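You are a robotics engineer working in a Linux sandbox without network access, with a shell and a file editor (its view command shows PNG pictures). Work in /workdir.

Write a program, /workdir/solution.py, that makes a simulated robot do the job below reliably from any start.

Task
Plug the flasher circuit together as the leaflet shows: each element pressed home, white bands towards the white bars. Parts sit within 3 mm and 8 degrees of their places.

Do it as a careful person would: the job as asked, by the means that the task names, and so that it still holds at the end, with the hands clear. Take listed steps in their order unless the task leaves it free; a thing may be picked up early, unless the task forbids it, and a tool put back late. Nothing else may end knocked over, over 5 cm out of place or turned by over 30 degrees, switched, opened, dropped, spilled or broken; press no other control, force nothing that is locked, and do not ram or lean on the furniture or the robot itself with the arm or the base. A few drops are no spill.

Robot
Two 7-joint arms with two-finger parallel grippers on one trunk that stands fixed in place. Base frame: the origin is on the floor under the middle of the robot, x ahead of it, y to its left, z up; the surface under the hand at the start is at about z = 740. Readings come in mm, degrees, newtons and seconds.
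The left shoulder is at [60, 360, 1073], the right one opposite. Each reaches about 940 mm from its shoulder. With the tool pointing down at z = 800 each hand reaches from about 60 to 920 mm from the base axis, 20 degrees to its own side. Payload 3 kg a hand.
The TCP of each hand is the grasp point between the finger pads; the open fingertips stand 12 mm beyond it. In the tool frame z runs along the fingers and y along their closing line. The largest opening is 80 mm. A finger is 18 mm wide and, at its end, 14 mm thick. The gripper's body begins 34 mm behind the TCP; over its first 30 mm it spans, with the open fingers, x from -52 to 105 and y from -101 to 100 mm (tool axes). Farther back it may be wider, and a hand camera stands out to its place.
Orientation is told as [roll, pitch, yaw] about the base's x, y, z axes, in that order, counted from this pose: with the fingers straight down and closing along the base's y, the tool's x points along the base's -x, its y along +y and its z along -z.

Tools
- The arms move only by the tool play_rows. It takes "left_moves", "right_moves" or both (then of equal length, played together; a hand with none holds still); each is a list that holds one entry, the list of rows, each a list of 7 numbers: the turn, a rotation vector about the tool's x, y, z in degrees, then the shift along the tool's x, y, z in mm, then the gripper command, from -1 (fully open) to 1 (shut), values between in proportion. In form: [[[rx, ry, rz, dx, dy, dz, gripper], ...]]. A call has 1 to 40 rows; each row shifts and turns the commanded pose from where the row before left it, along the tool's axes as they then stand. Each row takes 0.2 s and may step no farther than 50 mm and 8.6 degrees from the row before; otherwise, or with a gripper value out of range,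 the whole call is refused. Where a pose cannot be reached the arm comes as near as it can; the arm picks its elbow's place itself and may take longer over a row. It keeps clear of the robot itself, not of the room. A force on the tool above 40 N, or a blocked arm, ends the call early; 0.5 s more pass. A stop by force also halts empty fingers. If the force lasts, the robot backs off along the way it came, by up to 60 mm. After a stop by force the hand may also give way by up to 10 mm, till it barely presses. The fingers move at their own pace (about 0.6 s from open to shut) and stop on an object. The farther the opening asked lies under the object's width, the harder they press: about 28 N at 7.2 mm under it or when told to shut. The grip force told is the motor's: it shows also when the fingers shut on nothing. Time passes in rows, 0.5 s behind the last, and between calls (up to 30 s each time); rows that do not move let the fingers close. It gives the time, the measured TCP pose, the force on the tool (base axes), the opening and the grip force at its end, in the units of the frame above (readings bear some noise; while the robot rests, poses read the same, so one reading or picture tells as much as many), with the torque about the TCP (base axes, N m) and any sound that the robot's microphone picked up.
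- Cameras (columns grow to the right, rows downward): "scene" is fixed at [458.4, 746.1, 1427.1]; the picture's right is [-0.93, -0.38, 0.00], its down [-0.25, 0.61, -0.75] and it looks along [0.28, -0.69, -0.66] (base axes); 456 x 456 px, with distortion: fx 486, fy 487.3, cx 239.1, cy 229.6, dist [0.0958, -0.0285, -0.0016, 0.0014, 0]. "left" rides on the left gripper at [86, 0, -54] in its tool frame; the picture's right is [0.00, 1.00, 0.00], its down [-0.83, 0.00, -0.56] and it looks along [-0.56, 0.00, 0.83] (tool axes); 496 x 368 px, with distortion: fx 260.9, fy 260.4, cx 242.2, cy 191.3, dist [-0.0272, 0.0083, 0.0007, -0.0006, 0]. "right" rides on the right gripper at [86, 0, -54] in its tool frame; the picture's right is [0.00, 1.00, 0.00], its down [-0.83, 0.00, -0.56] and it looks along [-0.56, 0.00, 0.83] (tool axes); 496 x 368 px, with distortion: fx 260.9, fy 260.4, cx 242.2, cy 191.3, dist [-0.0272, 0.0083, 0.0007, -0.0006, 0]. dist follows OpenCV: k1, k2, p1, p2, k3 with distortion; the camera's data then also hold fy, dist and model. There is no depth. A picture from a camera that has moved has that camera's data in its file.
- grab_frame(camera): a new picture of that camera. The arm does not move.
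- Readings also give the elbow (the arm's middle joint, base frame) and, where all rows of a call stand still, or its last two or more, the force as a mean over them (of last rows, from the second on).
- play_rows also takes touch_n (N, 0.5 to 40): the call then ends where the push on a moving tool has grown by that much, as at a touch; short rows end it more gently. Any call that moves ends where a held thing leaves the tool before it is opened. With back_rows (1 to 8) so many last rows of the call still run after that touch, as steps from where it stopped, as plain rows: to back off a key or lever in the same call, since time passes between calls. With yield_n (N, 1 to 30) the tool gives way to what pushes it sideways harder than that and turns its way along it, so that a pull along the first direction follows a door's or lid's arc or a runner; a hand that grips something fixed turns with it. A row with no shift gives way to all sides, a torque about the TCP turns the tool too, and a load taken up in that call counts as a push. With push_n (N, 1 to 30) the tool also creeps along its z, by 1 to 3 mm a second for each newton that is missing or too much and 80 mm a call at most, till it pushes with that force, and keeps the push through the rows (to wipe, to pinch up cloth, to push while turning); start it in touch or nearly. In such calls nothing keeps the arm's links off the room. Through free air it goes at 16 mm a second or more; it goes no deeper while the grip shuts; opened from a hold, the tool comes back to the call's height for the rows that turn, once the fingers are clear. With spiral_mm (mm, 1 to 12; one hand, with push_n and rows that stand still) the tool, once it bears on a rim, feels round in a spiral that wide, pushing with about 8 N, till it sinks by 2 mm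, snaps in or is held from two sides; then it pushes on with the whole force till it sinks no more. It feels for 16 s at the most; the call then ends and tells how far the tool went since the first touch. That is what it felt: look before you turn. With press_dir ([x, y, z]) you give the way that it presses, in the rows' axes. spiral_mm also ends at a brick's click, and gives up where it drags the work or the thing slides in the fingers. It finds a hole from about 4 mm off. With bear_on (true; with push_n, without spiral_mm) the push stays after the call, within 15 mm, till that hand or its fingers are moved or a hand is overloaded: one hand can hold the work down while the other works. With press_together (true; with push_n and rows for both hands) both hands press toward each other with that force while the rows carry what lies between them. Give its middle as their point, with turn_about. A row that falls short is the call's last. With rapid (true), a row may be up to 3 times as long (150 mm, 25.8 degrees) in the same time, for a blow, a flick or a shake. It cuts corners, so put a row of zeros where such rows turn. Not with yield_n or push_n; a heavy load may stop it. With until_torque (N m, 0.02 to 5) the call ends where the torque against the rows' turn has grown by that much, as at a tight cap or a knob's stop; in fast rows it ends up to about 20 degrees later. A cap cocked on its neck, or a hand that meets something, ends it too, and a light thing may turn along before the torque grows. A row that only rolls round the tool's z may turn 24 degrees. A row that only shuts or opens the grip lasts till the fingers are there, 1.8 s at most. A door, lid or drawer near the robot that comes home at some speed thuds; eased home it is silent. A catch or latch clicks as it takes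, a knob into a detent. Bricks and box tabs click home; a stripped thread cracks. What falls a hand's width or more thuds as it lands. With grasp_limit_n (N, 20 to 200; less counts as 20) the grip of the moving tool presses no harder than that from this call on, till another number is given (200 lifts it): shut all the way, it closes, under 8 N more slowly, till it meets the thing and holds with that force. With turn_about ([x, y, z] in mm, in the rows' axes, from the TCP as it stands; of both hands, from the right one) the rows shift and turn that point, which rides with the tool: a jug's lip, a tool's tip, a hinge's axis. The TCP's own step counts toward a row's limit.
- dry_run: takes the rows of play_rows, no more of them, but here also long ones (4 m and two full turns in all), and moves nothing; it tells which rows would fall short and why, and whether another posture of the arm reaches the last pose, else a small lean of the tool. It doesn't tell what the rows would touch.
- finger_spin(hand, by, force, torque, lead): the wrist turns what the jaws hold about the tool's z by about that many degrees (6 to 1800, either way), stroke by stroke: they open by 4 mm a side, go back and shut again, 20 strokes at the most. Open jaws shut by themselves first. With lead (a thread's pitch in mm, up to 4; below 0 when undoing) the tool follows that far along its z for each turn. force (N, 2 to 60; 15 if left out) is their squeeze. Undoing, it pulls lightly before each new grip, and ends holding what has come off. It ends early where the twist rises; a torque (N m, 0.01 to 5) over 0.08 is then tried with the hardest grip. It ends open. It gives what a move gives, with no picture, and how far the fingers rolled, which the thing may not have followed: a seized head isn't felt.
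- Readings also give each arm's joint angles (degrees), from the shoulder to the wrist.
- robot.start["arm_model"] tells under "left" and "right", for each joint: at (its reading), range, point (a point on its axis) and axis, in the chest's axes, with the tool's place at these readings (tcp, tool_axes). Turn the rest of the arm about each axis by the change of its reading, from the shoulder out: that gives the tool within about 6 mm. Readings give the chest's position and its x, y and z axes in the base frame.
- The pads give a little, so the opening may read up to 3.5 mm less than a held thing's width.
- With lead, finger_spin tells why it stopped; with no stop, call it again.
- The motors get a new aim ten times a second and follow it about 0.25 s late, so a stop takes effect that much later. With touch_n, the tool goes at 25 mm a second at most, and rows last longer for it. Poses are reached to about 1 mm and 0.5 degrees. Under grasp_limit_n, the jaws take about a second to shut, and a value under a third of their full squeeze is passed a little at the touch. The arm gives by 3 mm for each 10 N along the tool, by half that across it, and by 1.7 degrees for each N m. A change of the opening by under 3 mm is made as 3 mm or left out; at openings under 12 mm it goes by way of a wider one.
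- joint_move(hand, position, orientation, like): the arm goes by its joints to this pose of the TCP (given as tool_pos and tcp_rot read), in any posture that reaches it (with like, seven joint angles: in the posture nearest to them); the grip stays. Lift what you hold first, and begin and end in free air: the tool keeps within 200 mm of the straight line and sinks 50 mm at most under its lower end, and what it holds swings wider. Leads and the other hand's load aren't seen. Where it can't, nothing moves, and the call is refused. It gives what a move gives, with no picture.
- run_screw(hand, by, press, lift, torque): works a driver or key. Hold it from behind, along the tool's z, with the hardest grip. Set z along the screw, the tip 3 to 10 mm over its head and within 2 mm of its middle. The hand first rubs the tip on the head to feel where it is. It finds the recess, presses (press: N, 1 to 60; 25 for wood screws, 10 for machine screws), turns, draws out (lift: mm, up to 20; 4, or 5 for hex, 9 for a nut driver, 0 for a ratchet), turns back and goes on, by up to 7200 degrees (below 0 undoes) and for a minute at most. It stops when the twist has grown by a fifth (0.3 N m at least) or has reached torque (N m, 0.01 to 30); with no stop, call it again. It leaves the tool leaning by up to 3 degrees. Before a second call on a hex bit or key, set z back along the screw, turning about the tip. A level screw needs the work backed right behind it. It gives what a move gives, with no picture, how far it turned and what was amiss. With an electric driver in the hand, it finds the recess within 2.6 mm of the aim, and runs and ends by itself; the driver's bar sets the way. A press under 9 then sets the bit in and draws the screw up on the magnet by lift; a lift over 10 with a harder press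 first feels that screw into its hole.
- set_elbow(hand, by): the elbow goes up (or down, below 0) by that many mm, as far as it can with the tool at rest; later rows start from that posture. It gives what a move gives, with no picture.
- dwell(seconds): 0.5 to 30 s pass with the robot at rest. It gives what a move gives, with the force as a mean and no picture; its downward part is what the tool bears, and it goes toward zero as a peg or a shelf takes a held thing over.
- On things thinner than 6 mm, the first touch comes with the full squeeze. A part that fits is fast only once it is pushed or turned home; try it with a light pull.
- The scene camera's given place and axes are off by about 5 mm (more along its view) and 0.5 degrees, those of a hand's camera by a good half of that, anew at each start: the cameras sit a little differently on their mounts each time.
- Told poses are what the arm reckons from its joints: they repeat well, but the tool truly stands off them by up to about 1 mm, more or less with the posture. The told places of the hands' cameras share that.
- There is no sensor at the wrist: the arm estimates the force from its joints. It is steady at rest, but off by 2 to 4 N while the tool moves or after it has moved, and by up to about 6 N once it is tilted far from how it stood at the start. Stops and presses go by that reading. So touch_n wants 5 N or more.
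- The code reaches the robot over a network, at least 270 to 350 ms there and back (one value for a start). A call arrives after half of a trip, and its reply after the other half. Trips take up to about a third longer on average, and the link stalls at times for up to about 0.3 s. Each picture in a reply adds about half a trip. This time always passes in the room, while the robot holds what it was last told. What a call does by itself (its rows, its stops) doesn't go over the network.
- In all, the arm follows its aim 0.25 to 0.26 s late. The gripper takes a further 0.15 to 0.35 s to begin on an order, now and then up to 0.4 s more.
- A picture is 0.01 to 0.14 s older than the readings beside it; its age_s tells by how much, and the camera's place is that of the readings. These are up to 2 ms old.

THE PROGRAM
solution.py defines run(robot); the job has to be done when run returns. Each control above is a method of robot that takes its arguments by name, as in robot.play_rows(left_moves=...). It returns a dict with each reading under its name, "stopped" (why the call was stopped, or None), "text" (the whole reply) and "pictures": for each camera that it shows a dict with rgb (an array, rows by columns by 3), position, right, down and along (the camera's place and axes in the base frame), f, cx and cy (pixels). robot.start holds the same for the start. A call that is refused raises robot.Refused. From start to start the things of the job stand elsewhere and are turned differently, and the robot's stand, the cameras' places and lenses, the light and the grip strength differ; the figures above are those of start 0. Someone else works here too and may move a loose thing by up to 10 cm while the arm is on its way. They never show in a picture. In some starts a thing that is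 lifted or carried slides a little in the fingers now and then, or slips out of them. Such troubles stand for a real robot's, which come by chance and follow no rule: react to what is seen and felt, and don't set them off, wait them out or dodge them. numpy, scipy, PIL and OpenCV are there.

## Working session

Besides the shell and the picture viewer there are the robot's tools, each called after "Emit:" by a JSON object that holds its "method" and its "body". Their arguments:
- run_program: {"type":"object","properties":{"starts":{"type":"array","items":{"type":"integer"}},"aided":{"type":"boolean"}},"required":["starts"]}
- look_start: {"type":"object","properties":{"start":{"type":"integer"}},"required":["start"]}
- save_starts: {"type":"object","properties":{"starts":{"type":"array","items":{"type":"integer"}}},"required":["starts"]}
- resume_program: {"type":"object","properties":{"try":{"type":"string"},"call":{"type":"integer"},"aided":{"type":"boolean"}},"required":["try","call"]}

Start 0 reads:
time_s: 0.0
left_tool_pos: [470.6, 207.7, 1029.4]
left_tcp_rot: [0.0, 0.0, 0.0]
left_wrist_force: [0.0, 0.0, 0.0]
left_ft_torque: [0.0, 0.0, 0.0]
left_finger_gap: 80.0
left_grasp_force: 0.1
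left_joint angles: [12.3, -16.1, 7.9, 142.6, 2.7, 53.3, 18.3]
left_elbow: [48.9, 351.0, 1399.0]
right_tool_pos: [648.4, -235.5, 998.6]
right_tcp_rot: [0.0, 0.0, 0.1]
right_wrist_force: [0.0, 0.0, 0.0]
right_ft_torque: [0.0, 0.0, 0.0]
right_finger_gap: 80.0
right_grasp_force: 0.1
right_joint angles: [7.3, 13.3, 4.9, 112.2, -1.4, 54.5, 12.8]
right_elbow: [211.1, -333.9, 1362.1]
chest position: [0.1, 0.0, 1073.0]
chest axes: [[1.0, 0.0004, 0.0], [-0.0004, 1.0, 0.0], [0.0, 0.0, 1.0]]
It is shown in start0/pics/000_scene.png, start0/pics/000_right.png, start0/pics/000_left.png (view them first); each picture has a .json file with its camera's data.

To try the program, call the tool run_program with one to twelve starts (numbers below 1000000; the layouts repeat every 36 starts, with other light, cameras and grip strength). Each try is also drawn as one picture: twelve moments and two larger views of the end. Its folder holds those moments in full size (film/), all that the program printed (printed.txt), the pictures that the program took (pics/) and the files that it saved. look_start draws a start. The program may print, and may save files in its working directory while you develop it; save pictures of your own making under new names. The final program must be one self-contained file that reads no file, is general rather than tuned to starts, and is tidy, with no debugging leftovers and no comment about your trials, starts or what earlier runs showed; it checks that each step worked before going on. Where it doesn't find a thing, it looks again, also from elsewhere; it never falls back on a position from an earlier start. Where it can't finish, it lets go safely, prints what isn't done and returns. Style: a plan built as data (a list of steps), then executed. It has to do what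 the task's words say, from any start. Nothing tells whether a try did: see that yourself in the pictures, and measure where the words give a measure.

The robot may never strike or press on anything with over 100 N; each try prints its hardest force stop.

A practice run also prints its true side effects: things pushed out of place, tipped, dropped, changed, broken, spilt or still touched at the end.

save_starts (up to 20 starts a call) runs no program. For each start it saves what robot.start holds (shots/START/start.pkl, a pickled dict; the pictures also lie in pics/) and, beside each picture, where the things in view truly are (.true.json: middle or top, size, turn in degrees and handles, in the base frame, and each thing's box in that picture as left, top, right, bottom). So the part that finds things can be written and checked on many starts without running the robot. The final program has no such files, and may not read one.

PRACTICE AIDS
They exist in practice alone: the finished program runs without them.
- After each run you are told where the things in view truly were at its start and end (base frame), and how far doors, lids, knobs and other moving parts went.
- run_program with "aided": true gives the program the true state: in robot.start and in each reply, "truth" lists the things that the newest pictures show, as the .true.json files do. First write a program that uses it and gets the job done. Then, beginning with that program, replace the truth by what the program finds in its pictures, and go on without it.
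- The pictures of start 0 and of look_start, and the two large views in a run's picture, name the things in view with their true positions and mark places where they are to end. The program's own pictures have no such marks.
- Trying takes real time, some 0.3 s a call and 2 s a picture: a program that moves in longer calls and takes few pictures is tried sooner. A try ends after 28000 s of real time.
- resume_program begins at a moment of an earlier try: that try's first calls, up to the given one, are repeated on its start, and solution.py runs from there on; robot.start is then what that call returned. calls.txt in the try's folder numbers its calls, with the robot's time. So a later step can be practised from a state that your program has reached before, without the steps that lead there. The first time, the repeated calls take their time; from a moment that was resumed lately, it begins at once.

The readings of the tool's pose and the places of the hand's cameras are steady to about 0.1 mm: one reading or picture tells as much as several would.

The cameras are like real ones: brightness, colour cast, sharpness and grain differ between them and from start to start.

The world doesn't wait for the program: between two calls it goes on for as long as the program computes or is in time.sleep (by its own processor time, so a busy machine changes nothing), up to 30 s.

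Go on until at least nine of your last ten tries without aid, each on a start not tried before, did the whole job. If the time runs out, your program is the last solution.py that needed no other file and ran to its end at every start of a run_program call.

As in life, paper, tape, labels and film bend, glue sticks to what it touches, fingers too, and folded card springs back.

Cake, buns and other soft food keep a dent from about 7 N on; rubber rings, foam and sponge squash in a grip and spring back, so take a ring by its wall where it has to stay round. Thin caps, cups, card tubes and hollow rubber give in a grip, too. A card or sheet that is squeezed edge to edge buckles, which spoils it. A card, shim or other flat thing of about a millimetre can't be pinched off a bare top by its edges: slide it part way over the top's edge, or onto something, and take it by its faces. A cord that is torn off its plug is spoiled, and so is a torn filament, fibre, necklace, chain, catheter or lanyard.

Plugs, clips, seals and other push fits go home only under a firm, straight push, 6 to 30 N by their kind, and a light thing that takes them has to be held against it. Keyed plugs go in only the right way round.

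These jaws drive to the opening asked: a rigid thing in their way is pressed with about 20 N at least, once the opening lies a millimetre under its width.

```bash
cd /workdir; ls -laR . | head -50; cat start0/pics/*.json; nproc; free -g; python3 --version
```

```text
.:
total 16
drwxr-xr-x  4 agent agent 4096 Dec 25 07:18 .
drwxr-xr-x 22 root  root  4096 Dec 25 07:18 ..
drwxr-xr-x  2 agent agent 4096 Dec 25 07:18 pics
drwxr-xr-x  3 agent agent 4096 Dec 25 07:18 start0

./pics:
total 8
drwxr-xr-x 2 agent agent 4096 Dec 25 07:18 .
drwxr-xr-x 4 agent agent 4096 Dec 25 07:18 ..

./start0:
total 12
drwxr-xr-x 3 agent agent 4096 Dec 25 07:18 .
drwxr-xr-x 4 agent agent 4096 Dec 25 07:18 ..
drwxr-xr-x 2 agent agent 4096 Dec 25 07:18 pics

./start0/pics:
total 872
drwxr-xr-x 2 agent agent   4096 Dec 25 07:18 .
drwxr-xr-x 3 agent agent   4096 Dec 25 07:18 ..
-rw-r--r-- 1 agent agent    273 Jan  1  1970 000_left.json
-rw-r--r-- 1 agent agent 255837 Jan  1  1970 000_left.png
-rw-r--r-- 1 agent agent    274 Jan  1  1970 000_right.json
-rw-r--r-- 1 agent agent 295710 Jan  1  1970 000_right.png
-rw-r--r-- 1 agent agent    276 Jan  1  1970 000_scene.json
-rw-r--r-- 1 agent agent 312929 Jan  1  1970 000_scene.png
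{"position": [385.9, 207.1, 1083.0], "right": [-0.0008, 1.0, -0.0001], "down": [0.8273, 0.0007, 0.5617], "along": [0.5617, 0.0003, -0.8273], "f": 260.9, "cx": 242.2, "cy": 191.3, "fy": 260.4, "dist": [-0.0272, 0.0083, 0.0007, -0.0006, 0], "model": "radial", "age_s": 0.087}{"position": [563.8, -234.6, 1053.2], "right": [-0.0019, 1.0, -0.0002], "down": [0.8282, 0.0017, 0.5603], "along": [0.5603, 0.0008, -0.8283], "f": 260.9, "cx": 242.2, "cy": 191.3, "fy": 260.4, "dist": [-0.0272, 0.0083, 0.0007, -0.0006, 0], "model": "radial", "age_s": 0.107}{"position": [458.4, 746.1, 1427.1], "right": [-0.9257, -0.3783, 0.0], "down": [-0.2504, 0.6129, -0.7494], "along": [0.2835, -0.6938, -0.6621], "f": 486.0, "cx": 239.1, "cy": 229.6, "fy": 487.3, "dist": [0.0958, -0.0285, -0.0016, 0.0014, 0], "model": "radial", "age_s": 0.091}2
               total        used        free      shared  buff/cache   available
Mem:               3           0           3           0           0           3
Swap:              0           0           0
Python 3.13.15
```

View /workdir/start0/pics/000_scene.png

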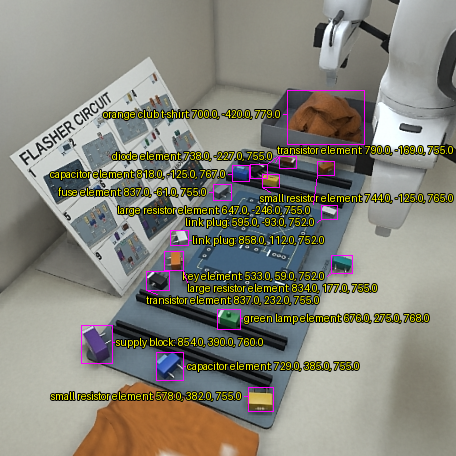

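View /workdir/start0/pics/000_right.png

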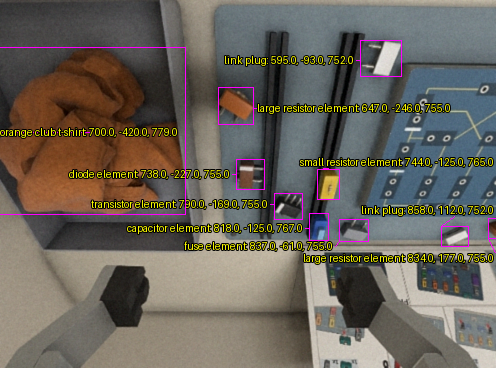

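View /workdir/start0/pics/000_left.png

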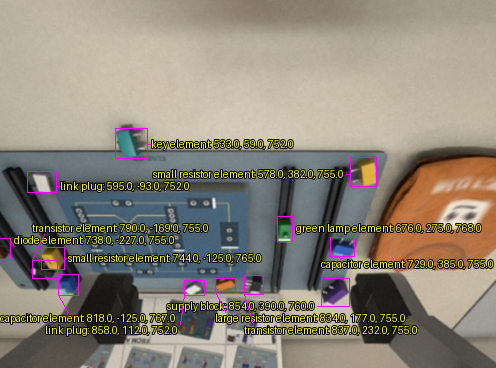

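Emit:
{"method": "save_starts", "body": {"starts": [0,1,2,3,4,5,6,7,8,9,10,11,12,13,14,15,16,17,18,19]}}

```text
shots/0: start.pkl, pics/000_scene.true.json, pics/000_right.true.json, pics/000_left.true.json
shots/1: start.pkl, pics/000_scene.true.json, pics/000_right.true.json, pics/000_left.true.json
shots/2: start.pkl, pics/000_scene.true.json, pics/000_right.true.json, pics/000_left.true.json
shots/3: start.pkl, pics/000_scene.true.json, pics/000_right.true.json, pics/000_left.true.json
shots/4: start.pkl, pics/000_scene.true.json, pics/000_right.true.json, pics/000_left.true.json
shots/5: start.pkl, pics/000_scene.true.json, pics/000_right.true.json, pics/000_left.true.json
shots/6: start.pkl, pics/000_scene.true.json, pics/000_right.true.json, pics/000_left.true.json
shots/7: start.pkl, pics/000_scene.true.json, pics/000_right.true.json, pics/000_left.true.json
shots/8: start.pkl, pics/000_scene.true.json, pics/000_right.true.json, pics/000_left.true.json
shots/9: start.pkl, pics/000_scene.true.json, pics/000_right.true.json, pics/000_left.true.json
shots/10: start.pkl, pics/000_scene.true.json, pics/000_right.true.json, pics/000_left.true.json
shots/11: start.pkl, pics/000_scene.true.json, pics/000_right.true.json, pics/000_left.true.json
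shots/12: start.pkl, pics/000_scene.true.json, pics/000_right.true.json, pics/000_left.true.json
shots/13: start.pkl, pics/000_scene.true.json, pics/000_right.true.json, pics/000_left.true.json
shots/14: start.pkl, pics/000_scene.true.json, pics/000_right.true.json, pics/000_left.true.json
shots/15: start.pkl, pics/000_scene.true.json, pics/000_right.true.json, pics/000_left.true.json
shots/16: start.pkl, pics/000_scene.true.json, pics/000_right.true.json, pics/000_left.true.json
shots/17: start.pkl, pics/000_scene.true.json, pics/000_right.true.json, pics/000_left.true.json
shots/18: start.pkl, pics/000_scene.true.json, pics/000_right.true.json, pics/000_left.true.json
shots/19: start.pkl, pics/000_scene.true.json, pics/000_right.true.json, pics/000_left.true.json
```

Emit:
{"method": "look_start", "body": {"start": 1}}

```text
time_s: 0.0
left_tool_pos: [604.6, 285.6, 1070.0]
left_tcp_rot: [0.0, 0.0, 0.1]
left_wrist_force: [0.0, 0.0, 0.0]
left_ft_torque: [0.0, 0.0, 0.0]
left_finger_gap: 79.9
left_grasp_force: 0.2
left_joint angles: [5.6, 0.5, 2.2, 118.0, 0.0, 61.5, 7.9]
left_elbow: [144.0, 349.0, 1388.0]
right_tool_pos: [603.4, -243.9, 993.7]
right_tcp_rot: [0.1, 0.0, 0.0]
right_wrist_force: [0.0, 0.0, 0.0]
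right_ft_torque: [0.0, 0.0, 0.0]
right_finger_gap: 79.9
right_grasp_force: 0.1
right_joint angles: [7.6, 6.4, 4.5, 122.6, -0.5, 51.0, 12.4]
right_elbow: [175.0, -337.9, 1378.2]
chest position: [0.0, 0.2, 1073.2]
chest axes: [[1.0, 0.0004, 0.0], [-0.0004, 1.0, 0.0], [0.0, 0.0, 1.0]]
pictures: runs/002_start1/pics/000_scene.png, runs/002_start1/pics/000_right.png, runs/002_start1/pics/000_left.png
```

```bash
cd /workdir; ls -R shots/0 runs; for c in scene left right; do echo $c; cat shots/0/pics/000_$c.true.json; echo; done; python3 -c "
import pickle
s=pickle.load(open('shots/0/start.pkl','rb'))
for k,v in s.items():
    if k=='pictures':
        for c,p in v.items(): print(c,{a:(b if a!='rgb' else b.shape) for a,b in p.items()})
    else: print(k,v)
"; pip list 2>/dev/null
```

```text
runs:
002_start1

runs/002_start1:
pics

runs/002_start1/pics:
000_left.json
000_left.png
000_right.json
000_right.png
000_scene.json
000_scene.png

shots/0:
pics
start.pkl

shots/0/pics:
000_left.json
000_left.png
000_left.true.json
000_right.json
000_right.png
000_right.true.json
000_scene.json
000_scene.png
000_scene.true.json
scene
{"time_s": 0.0, "things": [{"name": "supply block", "centre": [854.0, 390.0, 760.0], "size": [28.0, 54.0, 33.0], "yaw": -45.0, "tilt": 90, "foot_top_z": [746.0, 774.0], "box": [81, 325, 112, 363]}, {"name": "fuse element", "centre": [837.0, -61.0, 755.0], "size": [18.0, 36.0, 36.0], "yaw": -11.0, "tilt": 90, "foot_top_z": [746.0, 764.0], "box": [213, 184, 231, 200]}, {"name": "key element", "centre": [533.0, 59.0, 752.0], "size": [36.0, 18.0, 38.0], "yaw": 9.0, "tilt": 89, "foot_top_z": [740.0, 765.0], "box": [331, 255, 352, 273]}, {"name": "diode element", "centre": [738.0, -227.0, 755.0], "size": [36.0, 18.0, 35.0], "yaw": -3.0, "tilt": 90, "foot_top_z":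 [746.0, 764.0], "box": [279, 156, 296, 168]}, {"name": "small resistor element", "centre": [578.0, 382.0, 755.0], "size": [18.0, 36.0, 35.0], "yaw": -71.0, "tilt": 90, "foot_top_z": [746.0, 764.0], "box": [248, 387, 273, 411]}, {"name": "small resistor element", "centre": [744.0, -125.0, 765.0], "size": [18.0, 36.0, 35.0], "yaw": -90.0, "tilt": 0, "foot_top_z": [747.0, 782.0], "box": [262, 174, 279, 187]}, {"name": "large resistor element", "centre": [834.0, 177.0, 755.0], "size": [18.0, 36.0, 35.0], "yaw": 30.0, "tilt": 90, "foot_top_z": [746.0, 764.0], "box": [164, 251, 183, 270]}, {"name": "large resistor element", "centre": [647.0, -246.0, 755.0], "size": [18.0, 36.0, 35.0], "yaw": -32.0, "tilt": 90, "foot_top_z": [746.0, 764.0], "box": [317, 161, 334, 175]}, {"name": "green lamp element", "centre": [676.0, 275.0, 768.0], "size": [18.0, 36.0, 41.0], "yaw": -90.0, "tilt": 0, "foot_top_z": [747.0, 788.0], "box": [217, 309, 240, 329]}, {"name": "capacitor element", "centre": [729.0, 385.0, 755.0], "size": [36.0, 18.0, 40.0], "yaw": 73.0, "tilt": 90, "foot_top_z": [746.0, 764.0], "box": [156, 352, 183, 380]}, {"name": "capacitor element", "centre": [818.0, -125.0, 767.0], "size": [36.0, 18.0, 40.0], "yaw": 0.0, "tilt": 0, "foot_top_z": [747.0, 787.0], "box": [232, 165, 249, 181]}, {"name": "transistor element", "centre": [790.0, -169.0, 755.0], "size": [18.0, 36.0, 38.0], "yaw": 148.0, "tilt": 90, "foot_top_z": [746.0, 764.0], "box": [250, 164, 267, 178]}, {"name": "transistor element", "centre": [837.0, 232.0, 755.0], "size": [18.0, 36.0, 38.0], "yaw": -110.0, "tilt": 90, "foot_top_z": [746.0, 764.0], "box": [146, 271, 169, 290]}, {"name": "link plug", "centre": [858.0, 112.0, 752.0], "size": [31.0, 12.0, 31.0], "yaw": -49.0, "tilt": 90, "foot_top_z": [746.0, 758.0], "box":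 [170, 230, 188, 245]}, {"name": "link plug", "centre": [595.0, -93.0, 752.0], "size": [31.0, 12.0, 31.0], "yaw": 173.0, "tilt": 90, "foot_top_z": [746.0, 758.0], "box": [321, 205, 337, 219]}, {"name": "orange club t-shirt", "centre": [700.0, -420.0, 779.0], "corners": [[588.0, -389.0, 746.0], [724.0, -511.0, 785.0], [793.0, -420.0, 755.0], [732.0, -308.0, 756.0]], "top_z": 839.0, "own_corners": [[724.0, -461.0, 745.0], [687.0, -422.0, 745.0], [727.0, -310.0, 745.0], [732.0, -389.0, 745.0]], "lies_open": 0.16, "neck": [719.0, -398.0, 811.0], "box": [287, 90, 364, 144]}]}
left
{"time_s": 0.0, "things": [{"name": "supply block", "centre": [854.0, 390.0, 760.0], "size": [28.0, 54.0, 33.0], "yaw": -45.0, "tilt": 90, "foot_top_z": [746.0, 774.0], "box": [321, 278, 349, 306]}, {"name": "fuse element", "centre": [837.0, -61.0, 755.0], "size": [18.0, 36.0, 36.0], "yaw": -11.0, "tilt": 90, "foot_top_z": [746.0, 764.0]}, {"name": "key element", "centre": [533.0, 59.0, 752.0], "size": [36.0, 18.0, 38.0], "yaw": 9.0, "tilt": 89, "foot_top_z": [740.0, 765.0], "box": [115, 128, 147, 158]}, {"name": "diode element", "centre": [738.0, -227.0, 755.0], "size": [36.0, 18.0, 35.0], "yaw": -3.0, "tilt": 90, "foot_top_z": [746.0, 764.0], "box": [-16, 238, 10, 259]}, {"name": "small resistor element", "centre": [578.0, 382.0, 755.0], "size": [18.0, 36.0, 35.0], "yaw": -71.0, "tilt": 90, "foot_top_z": [746.0, 764.0], "box": [350, 157, 376, 186]}, {"name": "small resistor element", "centre": [744.0, -125.0, 765.0], "size": [18.0, 36.0, 35.0], "yaw": -90.0, "tilt": 0, "foot_top_z": [747.0, 782.0], "box": [41, 247, 64, 269]}, {"name": "large resistor element", "centre": [834.0, 177.0, 755.0], "size": [18.0, 36.0, 35.0], "yaw": 30.0, "tilt": 90, "foot_top_z": [746.0, 764.0], "box": [215, 278, 235,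 291]}, {"name": "large resistor element", "centre": [647.0, -246.0, 755.0], "size": [18.0, 36.0, 35.0], "yaw": -32.0, "tilt": 90, "foot_top_z": [746.0, 764.0]}, {"name": "green lamp element", "centre": [676.0, 275.0, 768.0], "size": [18.0, 36.0, 41.0], "yaw": -90.0, "tilt": 0, "foot_top_z": [747.0, 788.0], "box": [277, 216, 292, 241]}, {"name": "capacitor element", "centre": [729.0, 385.0, 755.0], "size": [36.0, 18.0, 40.0], "yaw": 73.0, "tilt": 90, "foot_top_z": [746.0, 764.0], "box": [330, 237, 354, 256]}, {"name": "capacitor element", "centre": [818.0, -125.0, 767.0], "size": [36.0, 18.0, 40.0], "yaw": 0.0, "tilt": 0, "foot_top_z": [747.0, 787.0], "box": [58, 274, 78, 295]}, {"name": "transistor element", "centre": [790.0, -169.0, 755.0], "size": [18.0, 36.0, 38.0], "yaw": 148.0, "tilt": 90, "foot_top_z": [746.0, 764.0], "box": [32, 260, 57, 278]}, {"name": "transistor element", "centre": [837.0, 232.0, 755.0], "size": [18.0, 36.0, 38.0], "yaw": -110.0, "tilt": 90, "foot_top_z": [746.0, 764.0], "box": [244, 275, 263, 294]}, {"name": "link plug", "centre": [858.0, 112.0, 752.0], "size": [31.0, 12.0, 31.0], "yaw": -49.0, "tilt": 90, "foot_top_z": [746.0, 758.0], "box": [184, 280, 204, 295]}, {"name": "link plug", "centre": [595.0, -93.0, 752.0], "size": [31.0, 12.0, 31.0], "yaw": 173.0, "tilt": 90, "foot_top_z": [746.0, 758.0], "box": [27, 171, 56, 192]}, {"name": "orange club t-shirt", "centre": [700.0, -420.0, 779.0], "corners": [[588.0, -389.0, 746.0], [724.0, -511.0, 785.0], [793.0, -420.0, 755.0], [732.0, -308.0, 756.0]], "top_z": 839.0, "own_corners": [[724.0, -461.0, 745.0], [687.0, -422.0, 745.0], [727.0, -310.0, 745.0], [732.0, -389.0, 745.0]], "lies_open": 0.16, "neck": [719.0, -398.0, 811.0]}]}
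right
{"time_s": 0.0, "things": [{"name": "supply block", "centre": [854.0, 390.0, 760.0], "size": [28.0, 54.0, 33.0], "yaw": -45.0, "tilt": 90, "foot_top_z": [746.0, 774.0]}, {"name": "fuse element", "centre": [837.0, -61.0, 755.0], "size": [18.0, 36.0, 36.0], "yaw": -11.0, "tilt": 90, "foot_top_z": [746.0, 764.0], "box": [339, 219, 368, 241]}, {"name": "key element", "centre": [533.0, 59.0, 752.0], "size": [36.0, 18.0, 38.0], "yaw": 9.0, "tilt": 89, "foot_top_z": [740.0, 765.0]}, {"name": "diode element", "centre": [738.0, -227.0, 755.0], "size": [36.0, 18.0, 35.0], "yaw": -3.0, "tilt": 90, "foot_top_z": [746.0, 764.0], "box": [236, 159, 264, 189]}, {"name": "small resistor element", "centre": [578.0, 382.0, 755.0], "size": [18.0, 36.0, 35.0], "yaw": -71.0, "tilt": 90, "foot_top_z": [746.0, 764.0]}, {"name": "small resistor element", "centre": [744.0, -125.0, 765.0], "size": [18.0, 36.0, 35.0], "yaw": -90.0, "tilt": 0, "foot_top_z": [747.0, 782.0], "box": [317, 169, 339, 199]}, {"name": "large resistor element", "centre": [834.0, 177.0, 755.0], "size": [18.0, 36.0, 35.0], "yaw": 30.0, "tilt": 90, "foot_top_z": [746.0, 764.0], "box": [488, 218, 503, 238]}, {"name": "large resistor element", "centre": [647.0, -246.0, 755.0], "size": [18.0, 36.0, 35.0], "yaw": -32.0, "tilt": 90, "foot_top_z": [746.0, 764.0], "box": [218, 87, 253, 124]}, {"name": "green lamp element", "centre": [676.0, 275.0, 768.0], "size": [18.0, 36.0, 41.0], "yaw": -90.0, "tilt": 0, "foot_top_z": [747.0, 788.0]}, {"name": "capacitor element", "centre": [729.0, 385.0, 755.0], "size": [36.0, 18.0, 40.0], "yaw": 73.0, "tilt": 90, "foot_top_z": [746.0, 764.0]}, {"name": "capacitor element", "centre": [818.0, -125.0, 767.0], "size": [36.0, 18.0, 40.0], "yaw": 0.0, "tilt": 0, "foot_top_z": [747.0, 787.0], "box":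 [309, 213, 328, 240]}, {"name": "transistor element", "centre": [790.0, -169.0, 755.0], "size": [18.0, 36.0, 38.0], "yaw": 148.0, "tilt": 90, "foot_top_z": [746.0, 764.0], "box": [274, 193, 302, 219]}, {"name": "transistor element", "centre": [837.0, 232.0, 755.0], "size": [18.0, 36.0, 38.0], "yaw": -110.0, "tilt": 90, "foot_top_z": [746.0, 764.0]}, {"name": "link plug", "centre": [858.0, 112.0, 752.0], "size": [31.0, 12.0, 31.0], "yaw": -49.0, "tilt": 90, "foot_top_z": [746.0, 758.0], "box": [441, 226, 468, 246]}, {"name": "link plug", "centre": [595.0, -93.0, 752.0], "size": [31.0, 12.0, 31.0], "yaw": 173.0, "tilt": 90, "foot_top_z": [746.0, 758.0], "box": [360, 40, 401, 76]}, {"name": "orange club t-shirt", "centre": [700.0, -420.0, 779.0], "corners": [[588.0, -389.0, 746.0], [724.0, -511.0, 785.0], [793.0, -420.0, 755.0], [732.0, -308.0, 756.0]], "top_z": 839.0, "own_corners": [[724.0, -461.0, 745.0], [687.0, -422.0, 745.0], [727.0, -310.0, 745.0], [732.0, -389.0, 745.0]], "lies_open": 0.16, "neck": [719.0, -398.0, 811.0], "box": [-5, 47, 185, 214]}]}
stopped None
text time_s: 0.0
left_tool_pos: [470.6, 207.7, 1029.4]
left_tcp_rot: [0.0, 0.0, 0.0]
left_wrist_force: [0.0, 0.0, 0.0]
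left_ft_torque: [0.0, 0.0, 0.0]
left_finger_gap: 80.0
left_grasp_force: 0.1
left_joint angles: [12.3, -16.1, 7.9, 142.6, 2.7, 53.3, 18.3]
left_elbow: [48.9, 351.0, 1399.0]
right_tool_pos: [648.4, -235.5, 998.6]
right_tcp_rot: [0.0, 0.0, 0.1]
right_wrist_force: [0.0, 0.0, 0.0]
right_ft_torque: [0.0, 0.0, 0.0]
right_finger_gap: 80.0
right_grasp_force: 0.1
right_joint angles: [7.3, 13.3, 4.9, 112.2, -1.4, 54.5, 12.8]
right_elbow: [211.1, -333.9, 1362.1]
chest position: [0.1, 0.0, 1073.0]
chest axes: [[1.0, 0.0004, 0.0], [-0.0004, 1.0, 0.0], [0.0, 0.0, 1.0]]
time_s 0.0
left_tool_pos [470.6, 207.7, 1029.4]
left_tcp_rot [0.0, 0.0, 0.0]
left_wrist_force [0.0, 0.0, 0.0]
left_ft_torque [0.0, 0.0, 0.0]
left_finger_gap 80.0
left_grasp_force 0.1
left_joint angles [12.3, -16.1, 7.9, 142.6, 2.7, 53.3, 18.3]
left_elbow [48.9, 351.0, 1399.0]
right_tool_pos [648.4, -235.5, 998.6]
right_tcp_rot [0.0, 0.0, 0.1]
right_wrist_force [0.0, 0.0, 0.0]
right_ft_torque [0.0, 0.0, 0.0]
right_finger_gap 80.0
right_grasp_force 0.1
right_joint angles [7.3, 13.3, 4.9, 112.2, -1.4, 54.5, 12.8]
right_elbow [211.1, -333.9, 1362.1]
chest position [0.1, 0.0, 1073.0]
chest axes [[1.0, 0.0004, 0.0], [-0.0004, 1.0, 0.0], [0.0, 0.0, 1.0]]
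scene {'position': array([ 458.4,  746.1, 1427.1]), 'right': array([-0.9257, -0.3783,  0.    ]), 'down': array([-0.2504,  0.6129, -0.7494]), 'along': array([ 0.2835, -0.6938, -0.6621]), 'f': 486.0, 'cx': 239.1, 'cy': 229.6, 'fy': 487.3, 'dist': array([ 0.0958, -0.0285, -0.0016,  0.0014,  0.    ]), 'model': 'radial', 'age_s': 0.091, 'rgb': (456, 456, 3)}
right {'position': array([ 563.8, -234.6, 1053.2]), 'right': array([-1.9e-03,  1.0e+00, -2.0e-04]), 'down': array([0.8282, 0.0017, 0.5603]), 'along': array([ 5.603e-01,  8.000e-04, -8.283e-01]), 'f': 260.9, 'cx': 242.2, 'cy': 191.3, 'fy': 260.4, 'dist': array([-0.0272,  0.0083,  0.0007, -0.0006,  0.    ]), 'model': 'radial', 'age_s': 0.107, 'rgb': (368, 496, 3)}
left {'position': array([ 385.9,  207.1, 1083. ]), 'right': array([-8.e-04,  1.e+00, -1.e-04]), 'down': array([8.273e-01, 7.000e-04, 5.617e-01]), 'along': array([ 5.617e-01,  3.000e-04, -8.273e-01]), 'f': 260.9, 'cx': 242.2, 'cy': 191.3, 'fy': 260.4, 'dist': array([-0.0272,  0.0083,  0.0007, -0.0006,  0.    ]), 'model': 'radial', 'age_s': 0.087, 'rgb': (368, 496, 3)}
arm_model {'left': {'at': [12.31, -16.09, 7.89, 142.6, 2.7, 53.34, 18.27], 'range': [[-164.0, 164.0], [-99.0, 99.0], [-164.0, 164.0], [6.0, 174.0], [-164.0, 164.0], [-33.0, 179.0], [-209.0, 119.0]], 'point': [[60.0, 360.0, 0.0], [60.0, 360.0, 0.0], [-25.5, 378.7, 303.6], [48.8, 350.9, 326.3], [386.8, 235.1, 163.3], [386.8, 235.1, 163.3], [470.5, 207.5, 56.4]], 'axis': [[0.0, 0.0, -1.0], [0.2133, 0.977, 0.0], [0.2707, -0.0591, -0.9608], [0.3401, 0.9396, 0.038], [-0.7621, 0.2517, 0.5966], [0.3138, 0.9495, 0.0003], [-0.0007, 0.0, 1.0]], 'slides': [False, False, False, False, False, False, False], 'tcp': [470.5, 207.5, -43.6], 'tool_axes': [[-1.0, 0.0002, -0.0007], [0.0002, 1.0, 0.0], [0.0007, 0.0, -1.0]]},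 'right': {'at': [7.29, 13.34, 4.9, 112.22, -1.39, 54.55, 12.82], 'range': [[-164.0, 164.0], [-99.0, 99.0], [-164.0, 164.0], [6.0, 174.0], [-164.0, 164.0], [-33.0, 179.0], [-209.0, 119.0]], 'point': [[60.0, -360.0, 0.0], [60.0, -360.0, 0.0], [132.3, -350.7, 307.5], [210.7, -333.6, 288.5], [562.7, -255.3, 132.7], [562.7, -255.3, 132.7], [648.4, -235.7, 25.6]], 'axis': [[0.0, 0.0, 1.0], [-0.1269, 0.9919, 0.0], [0.2288, 0.0293, 0.973], [-0.2089, 0.9777, 0.0197], [0.7937, 0.1813, -0.5807], [-0.2227, 0.9749, -0.0001], [-0.0008, -0.0002, -1.0]], 'slides': [False, False, False, False, False, False, False], 'tcp': [648.3, -235.7, -74.4], 'tool_axes': [[-1.0, -0.0009, 0.0008], [-0.0009, 1.0, -0.0002], [-0.0008, -0.0002, -1.0]]}}
```

View /workdir/v/a.png

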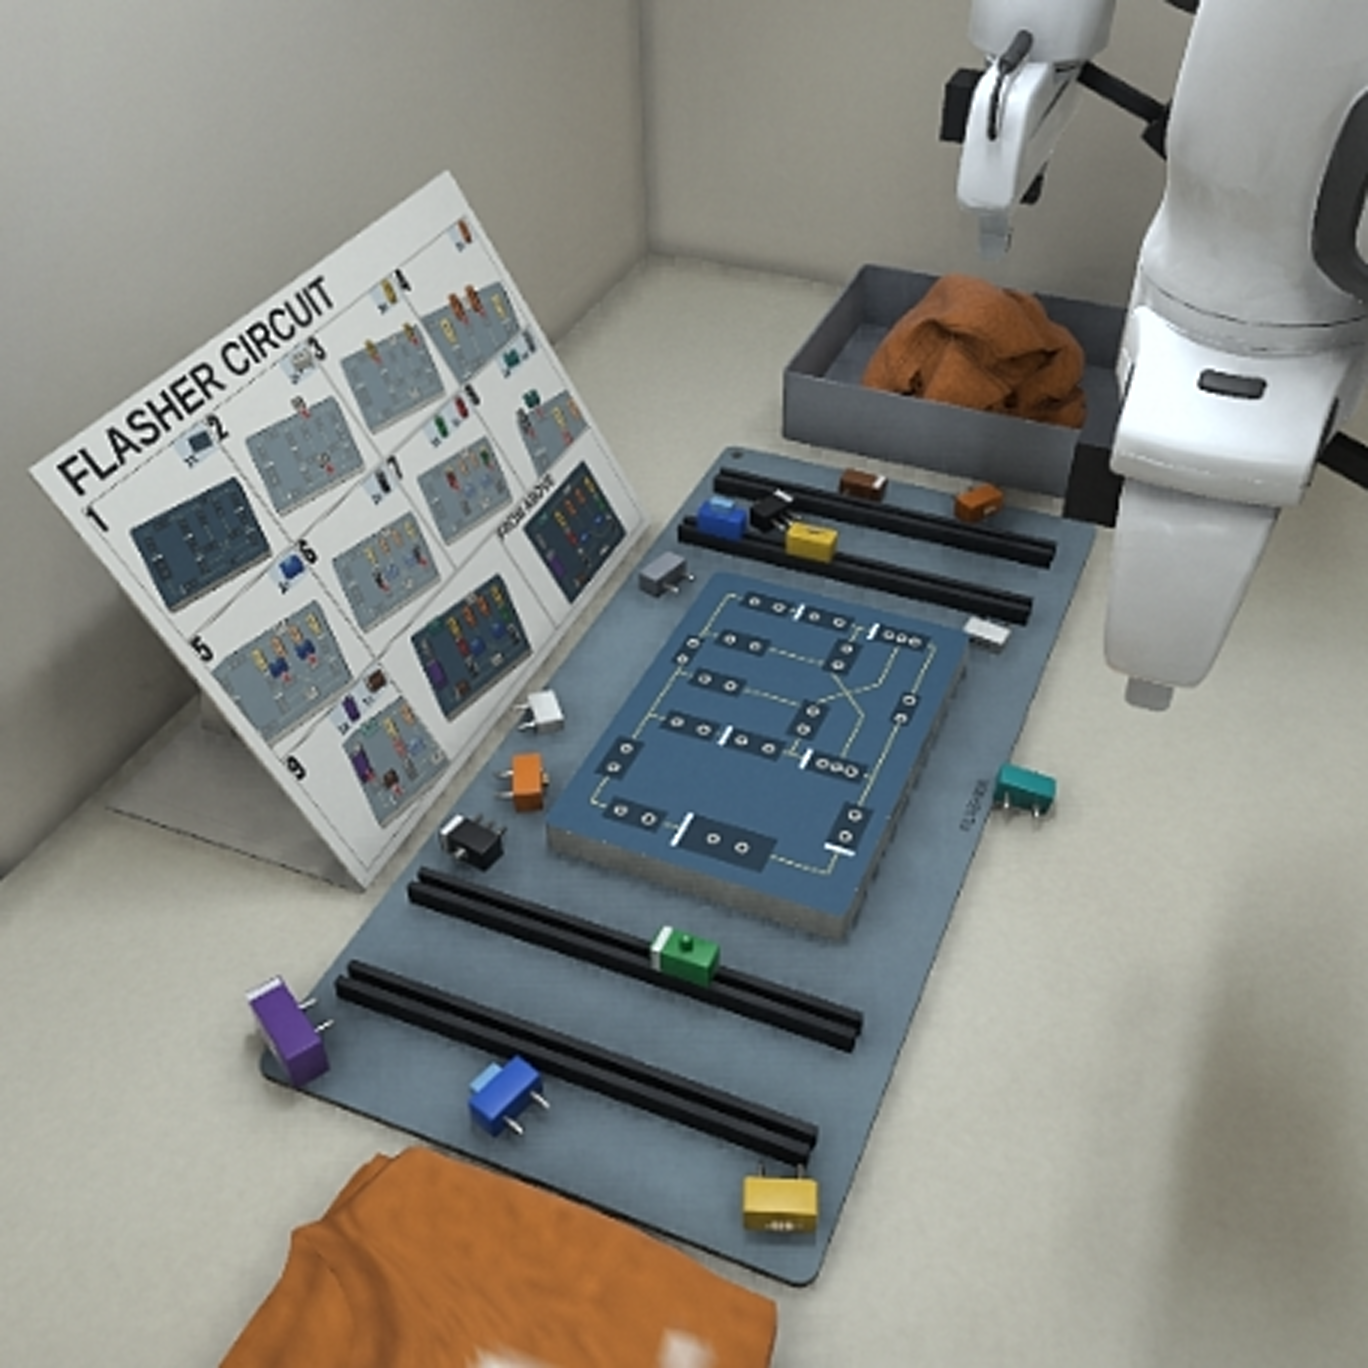

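View /workdir/v/b.png

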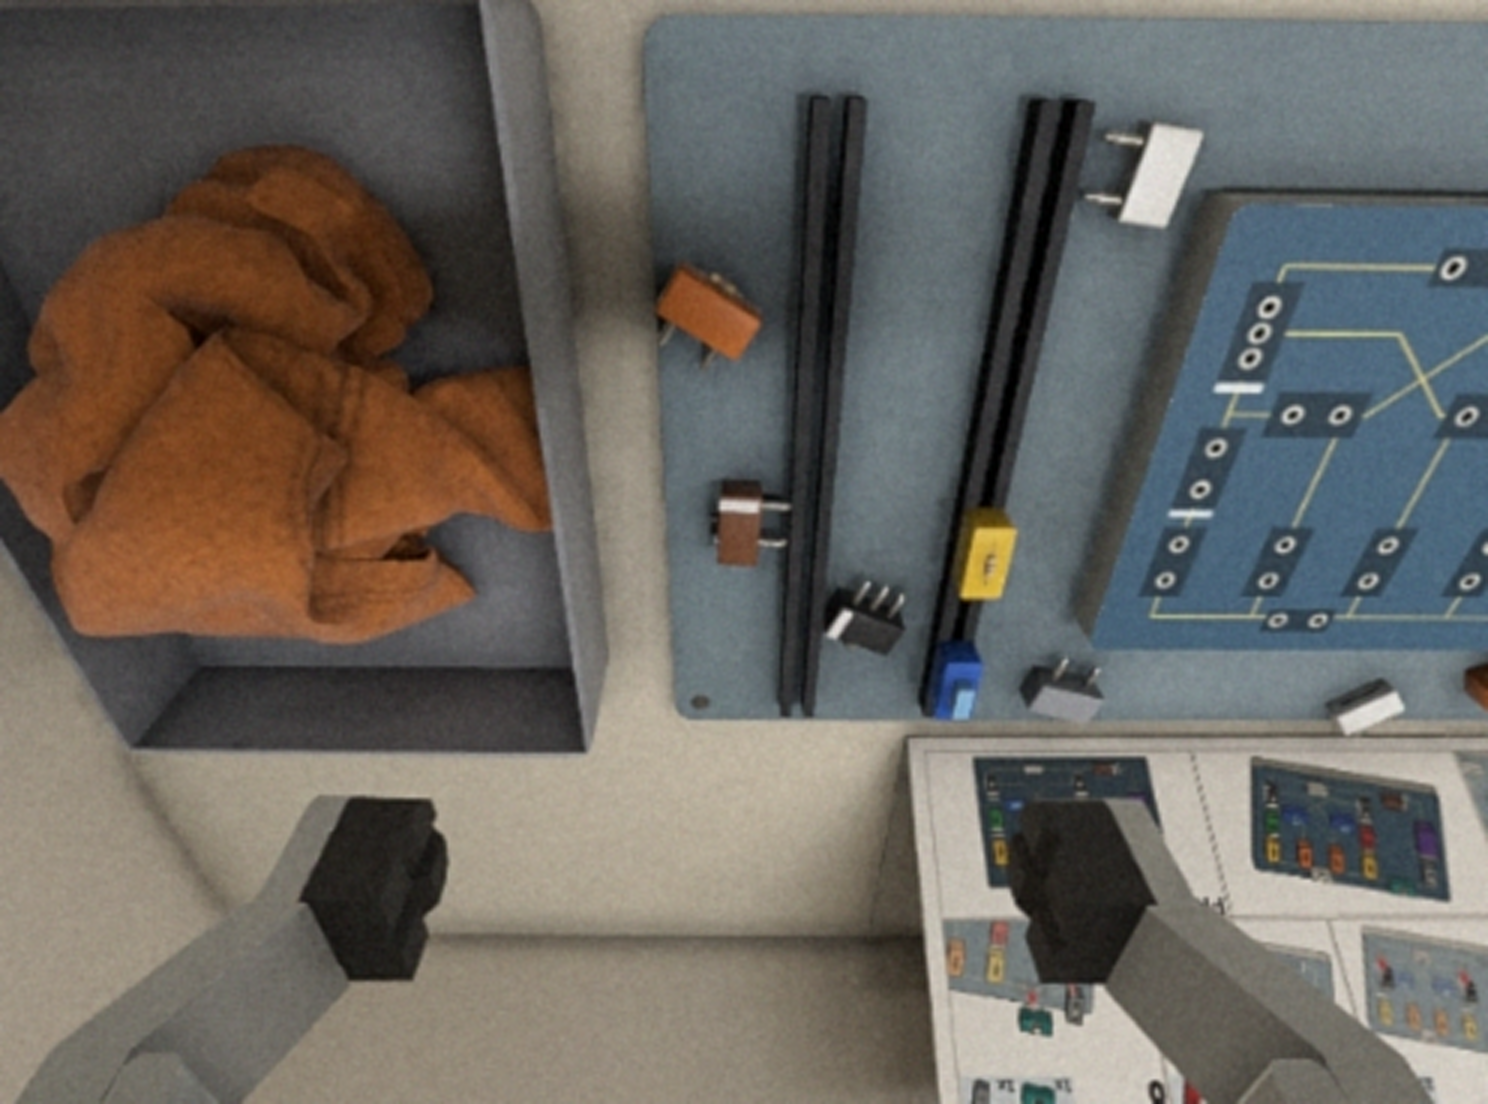

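View /workdir/v/c.png

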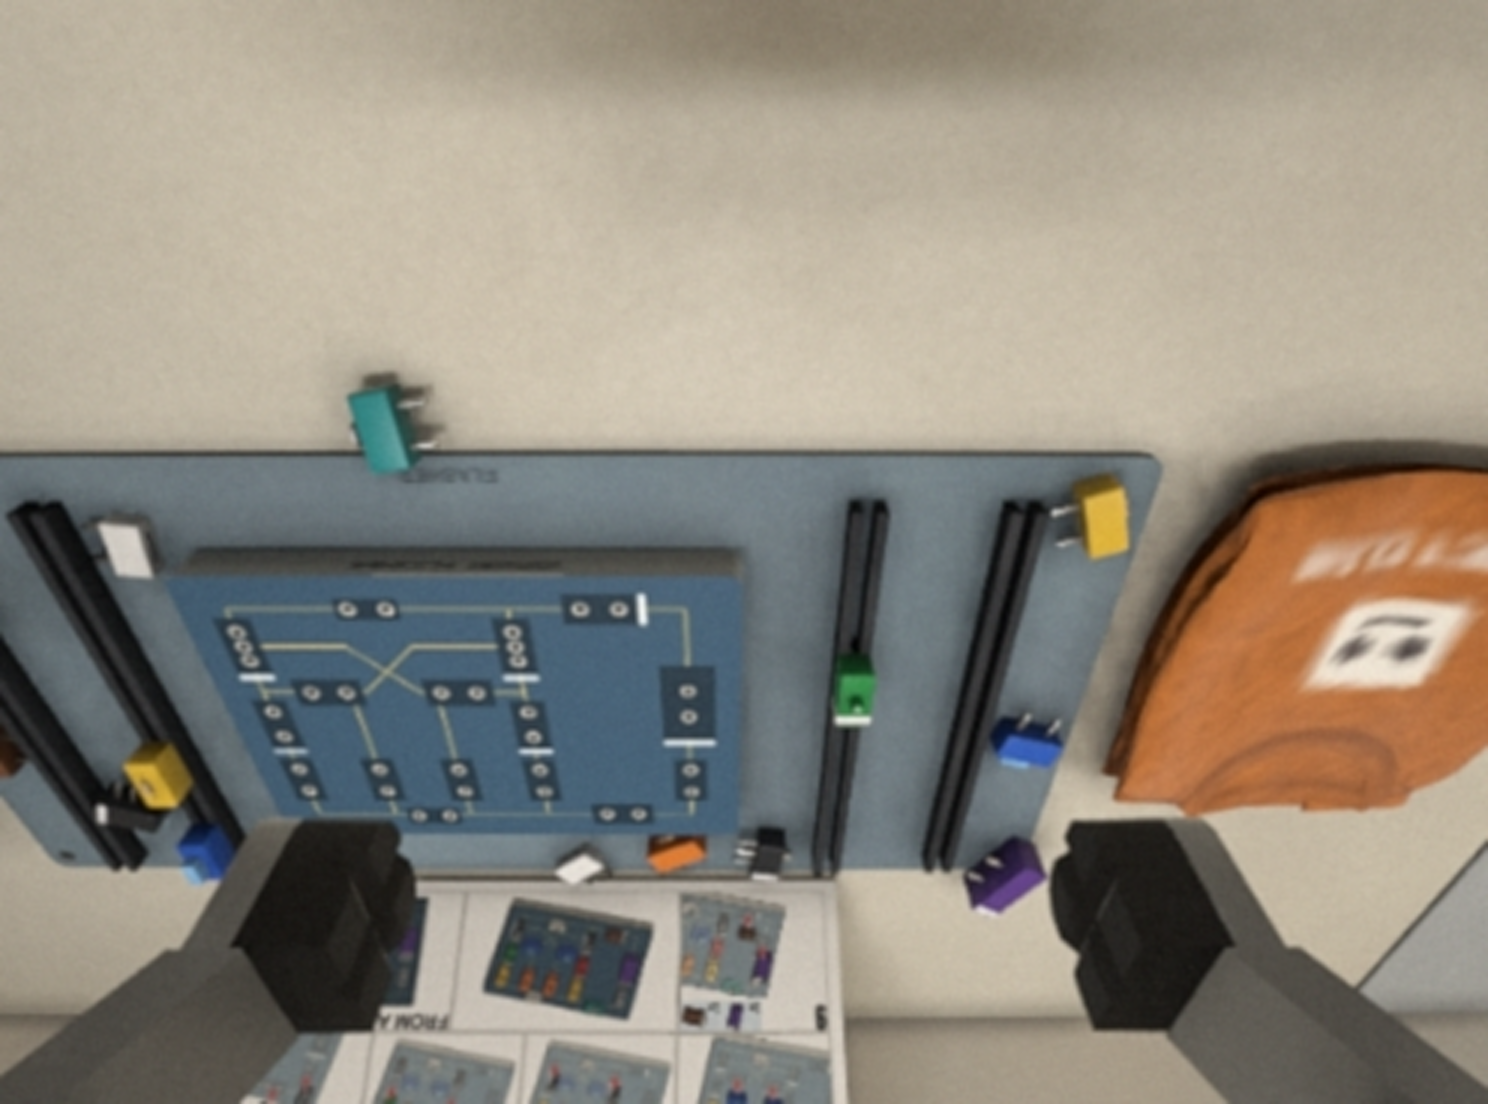

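Emit:
{"method": "save_starts", "body": {"starts": [20,21,22,23,24,25,26,27,28,29,30,31,32,33,34,35]}}

```text
shots/20: start.pkl, pics/000_scene.true.json, pics/000_right.true.json, pics/000_left.true.json
shots/21: start.pkl, pics/000_scene.true.json, pics/000_right.true.json, pics/000_left.true.json
shots/22: start.pkl, pics/000_scene.true.json, pics/000_right.true.json, pics/000_left.true.json
shots/23: start.pkl, pics/000_scene.true.json, pics/000_right.true.json, pics/000_left.true.json
shots/24: start.pkl, pics/000_scene.true.json, pics/000_right.true.json, pics/000_left.true.json
shots/25: start.pkl, pics/000_scene.true.json, pics/000_right.true.json, pics/000_left.true.json
shots/26: start.pkl, pics/000_scene.true.json, pics/000_right.true.json, pics/000_left.true.json
shots/27: start.pkl, pics/000_scene.true.json, pics/000_right.true.json, pics/000_left.true.json
shots/28: start.pkl, pics/000_scene.true.json, pics/000_right.true.json, pics/000_left.true.json
shots/29: start.pkl, pics/000_scene.true.json, pics/000_right.true.json, pics/000_left.true.json
shots/30: start.pkl, pics/000_scene.true.json, pics/000_right.true.json, pics/000_left.true.json
shots/31: start.pkl, pics/000_scene.true.json, pics/000_right.true.json, pics/000_left.true.json
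shots/32: start.pkl, pics/000_scene.true.json, pics/000_right.true.json, pics/000_left.true.json
shots/33: start.pkl, pics/000_scene.true.json, pics/000_right.true.json, pics/000_left.true.json
shots/34: start.pkl, pics/000_scene.true.json, pics/000_right.true.json, pics/000_left.true.json
shots/35: start.pkl, pics/000_scene.true.json, pics/000_right.true.json, pics/000_left.true.json
```

```bash
cd /workdir; python3 - <<'E'
import cv2,numpy as np
for g in range(3):
    ims=[cv2.imread(f'shots/{i}/pics/000_scene.png') for i in range(g*12,g*12+12)]
    ims=[cv2.resize(i,(456,456)) for i in ims]
    for k,im in enumerate(ims): cv2.putText(im,str(g*12+k),(5,25),0,0.9,(0,0,255),2)
    cv2.imwrite(f'v/m{g}.png',np.vstack([np.hstack(ims[r*4:r*4+4]) for r in range(3)]))
E
```

```text
(no output)
```

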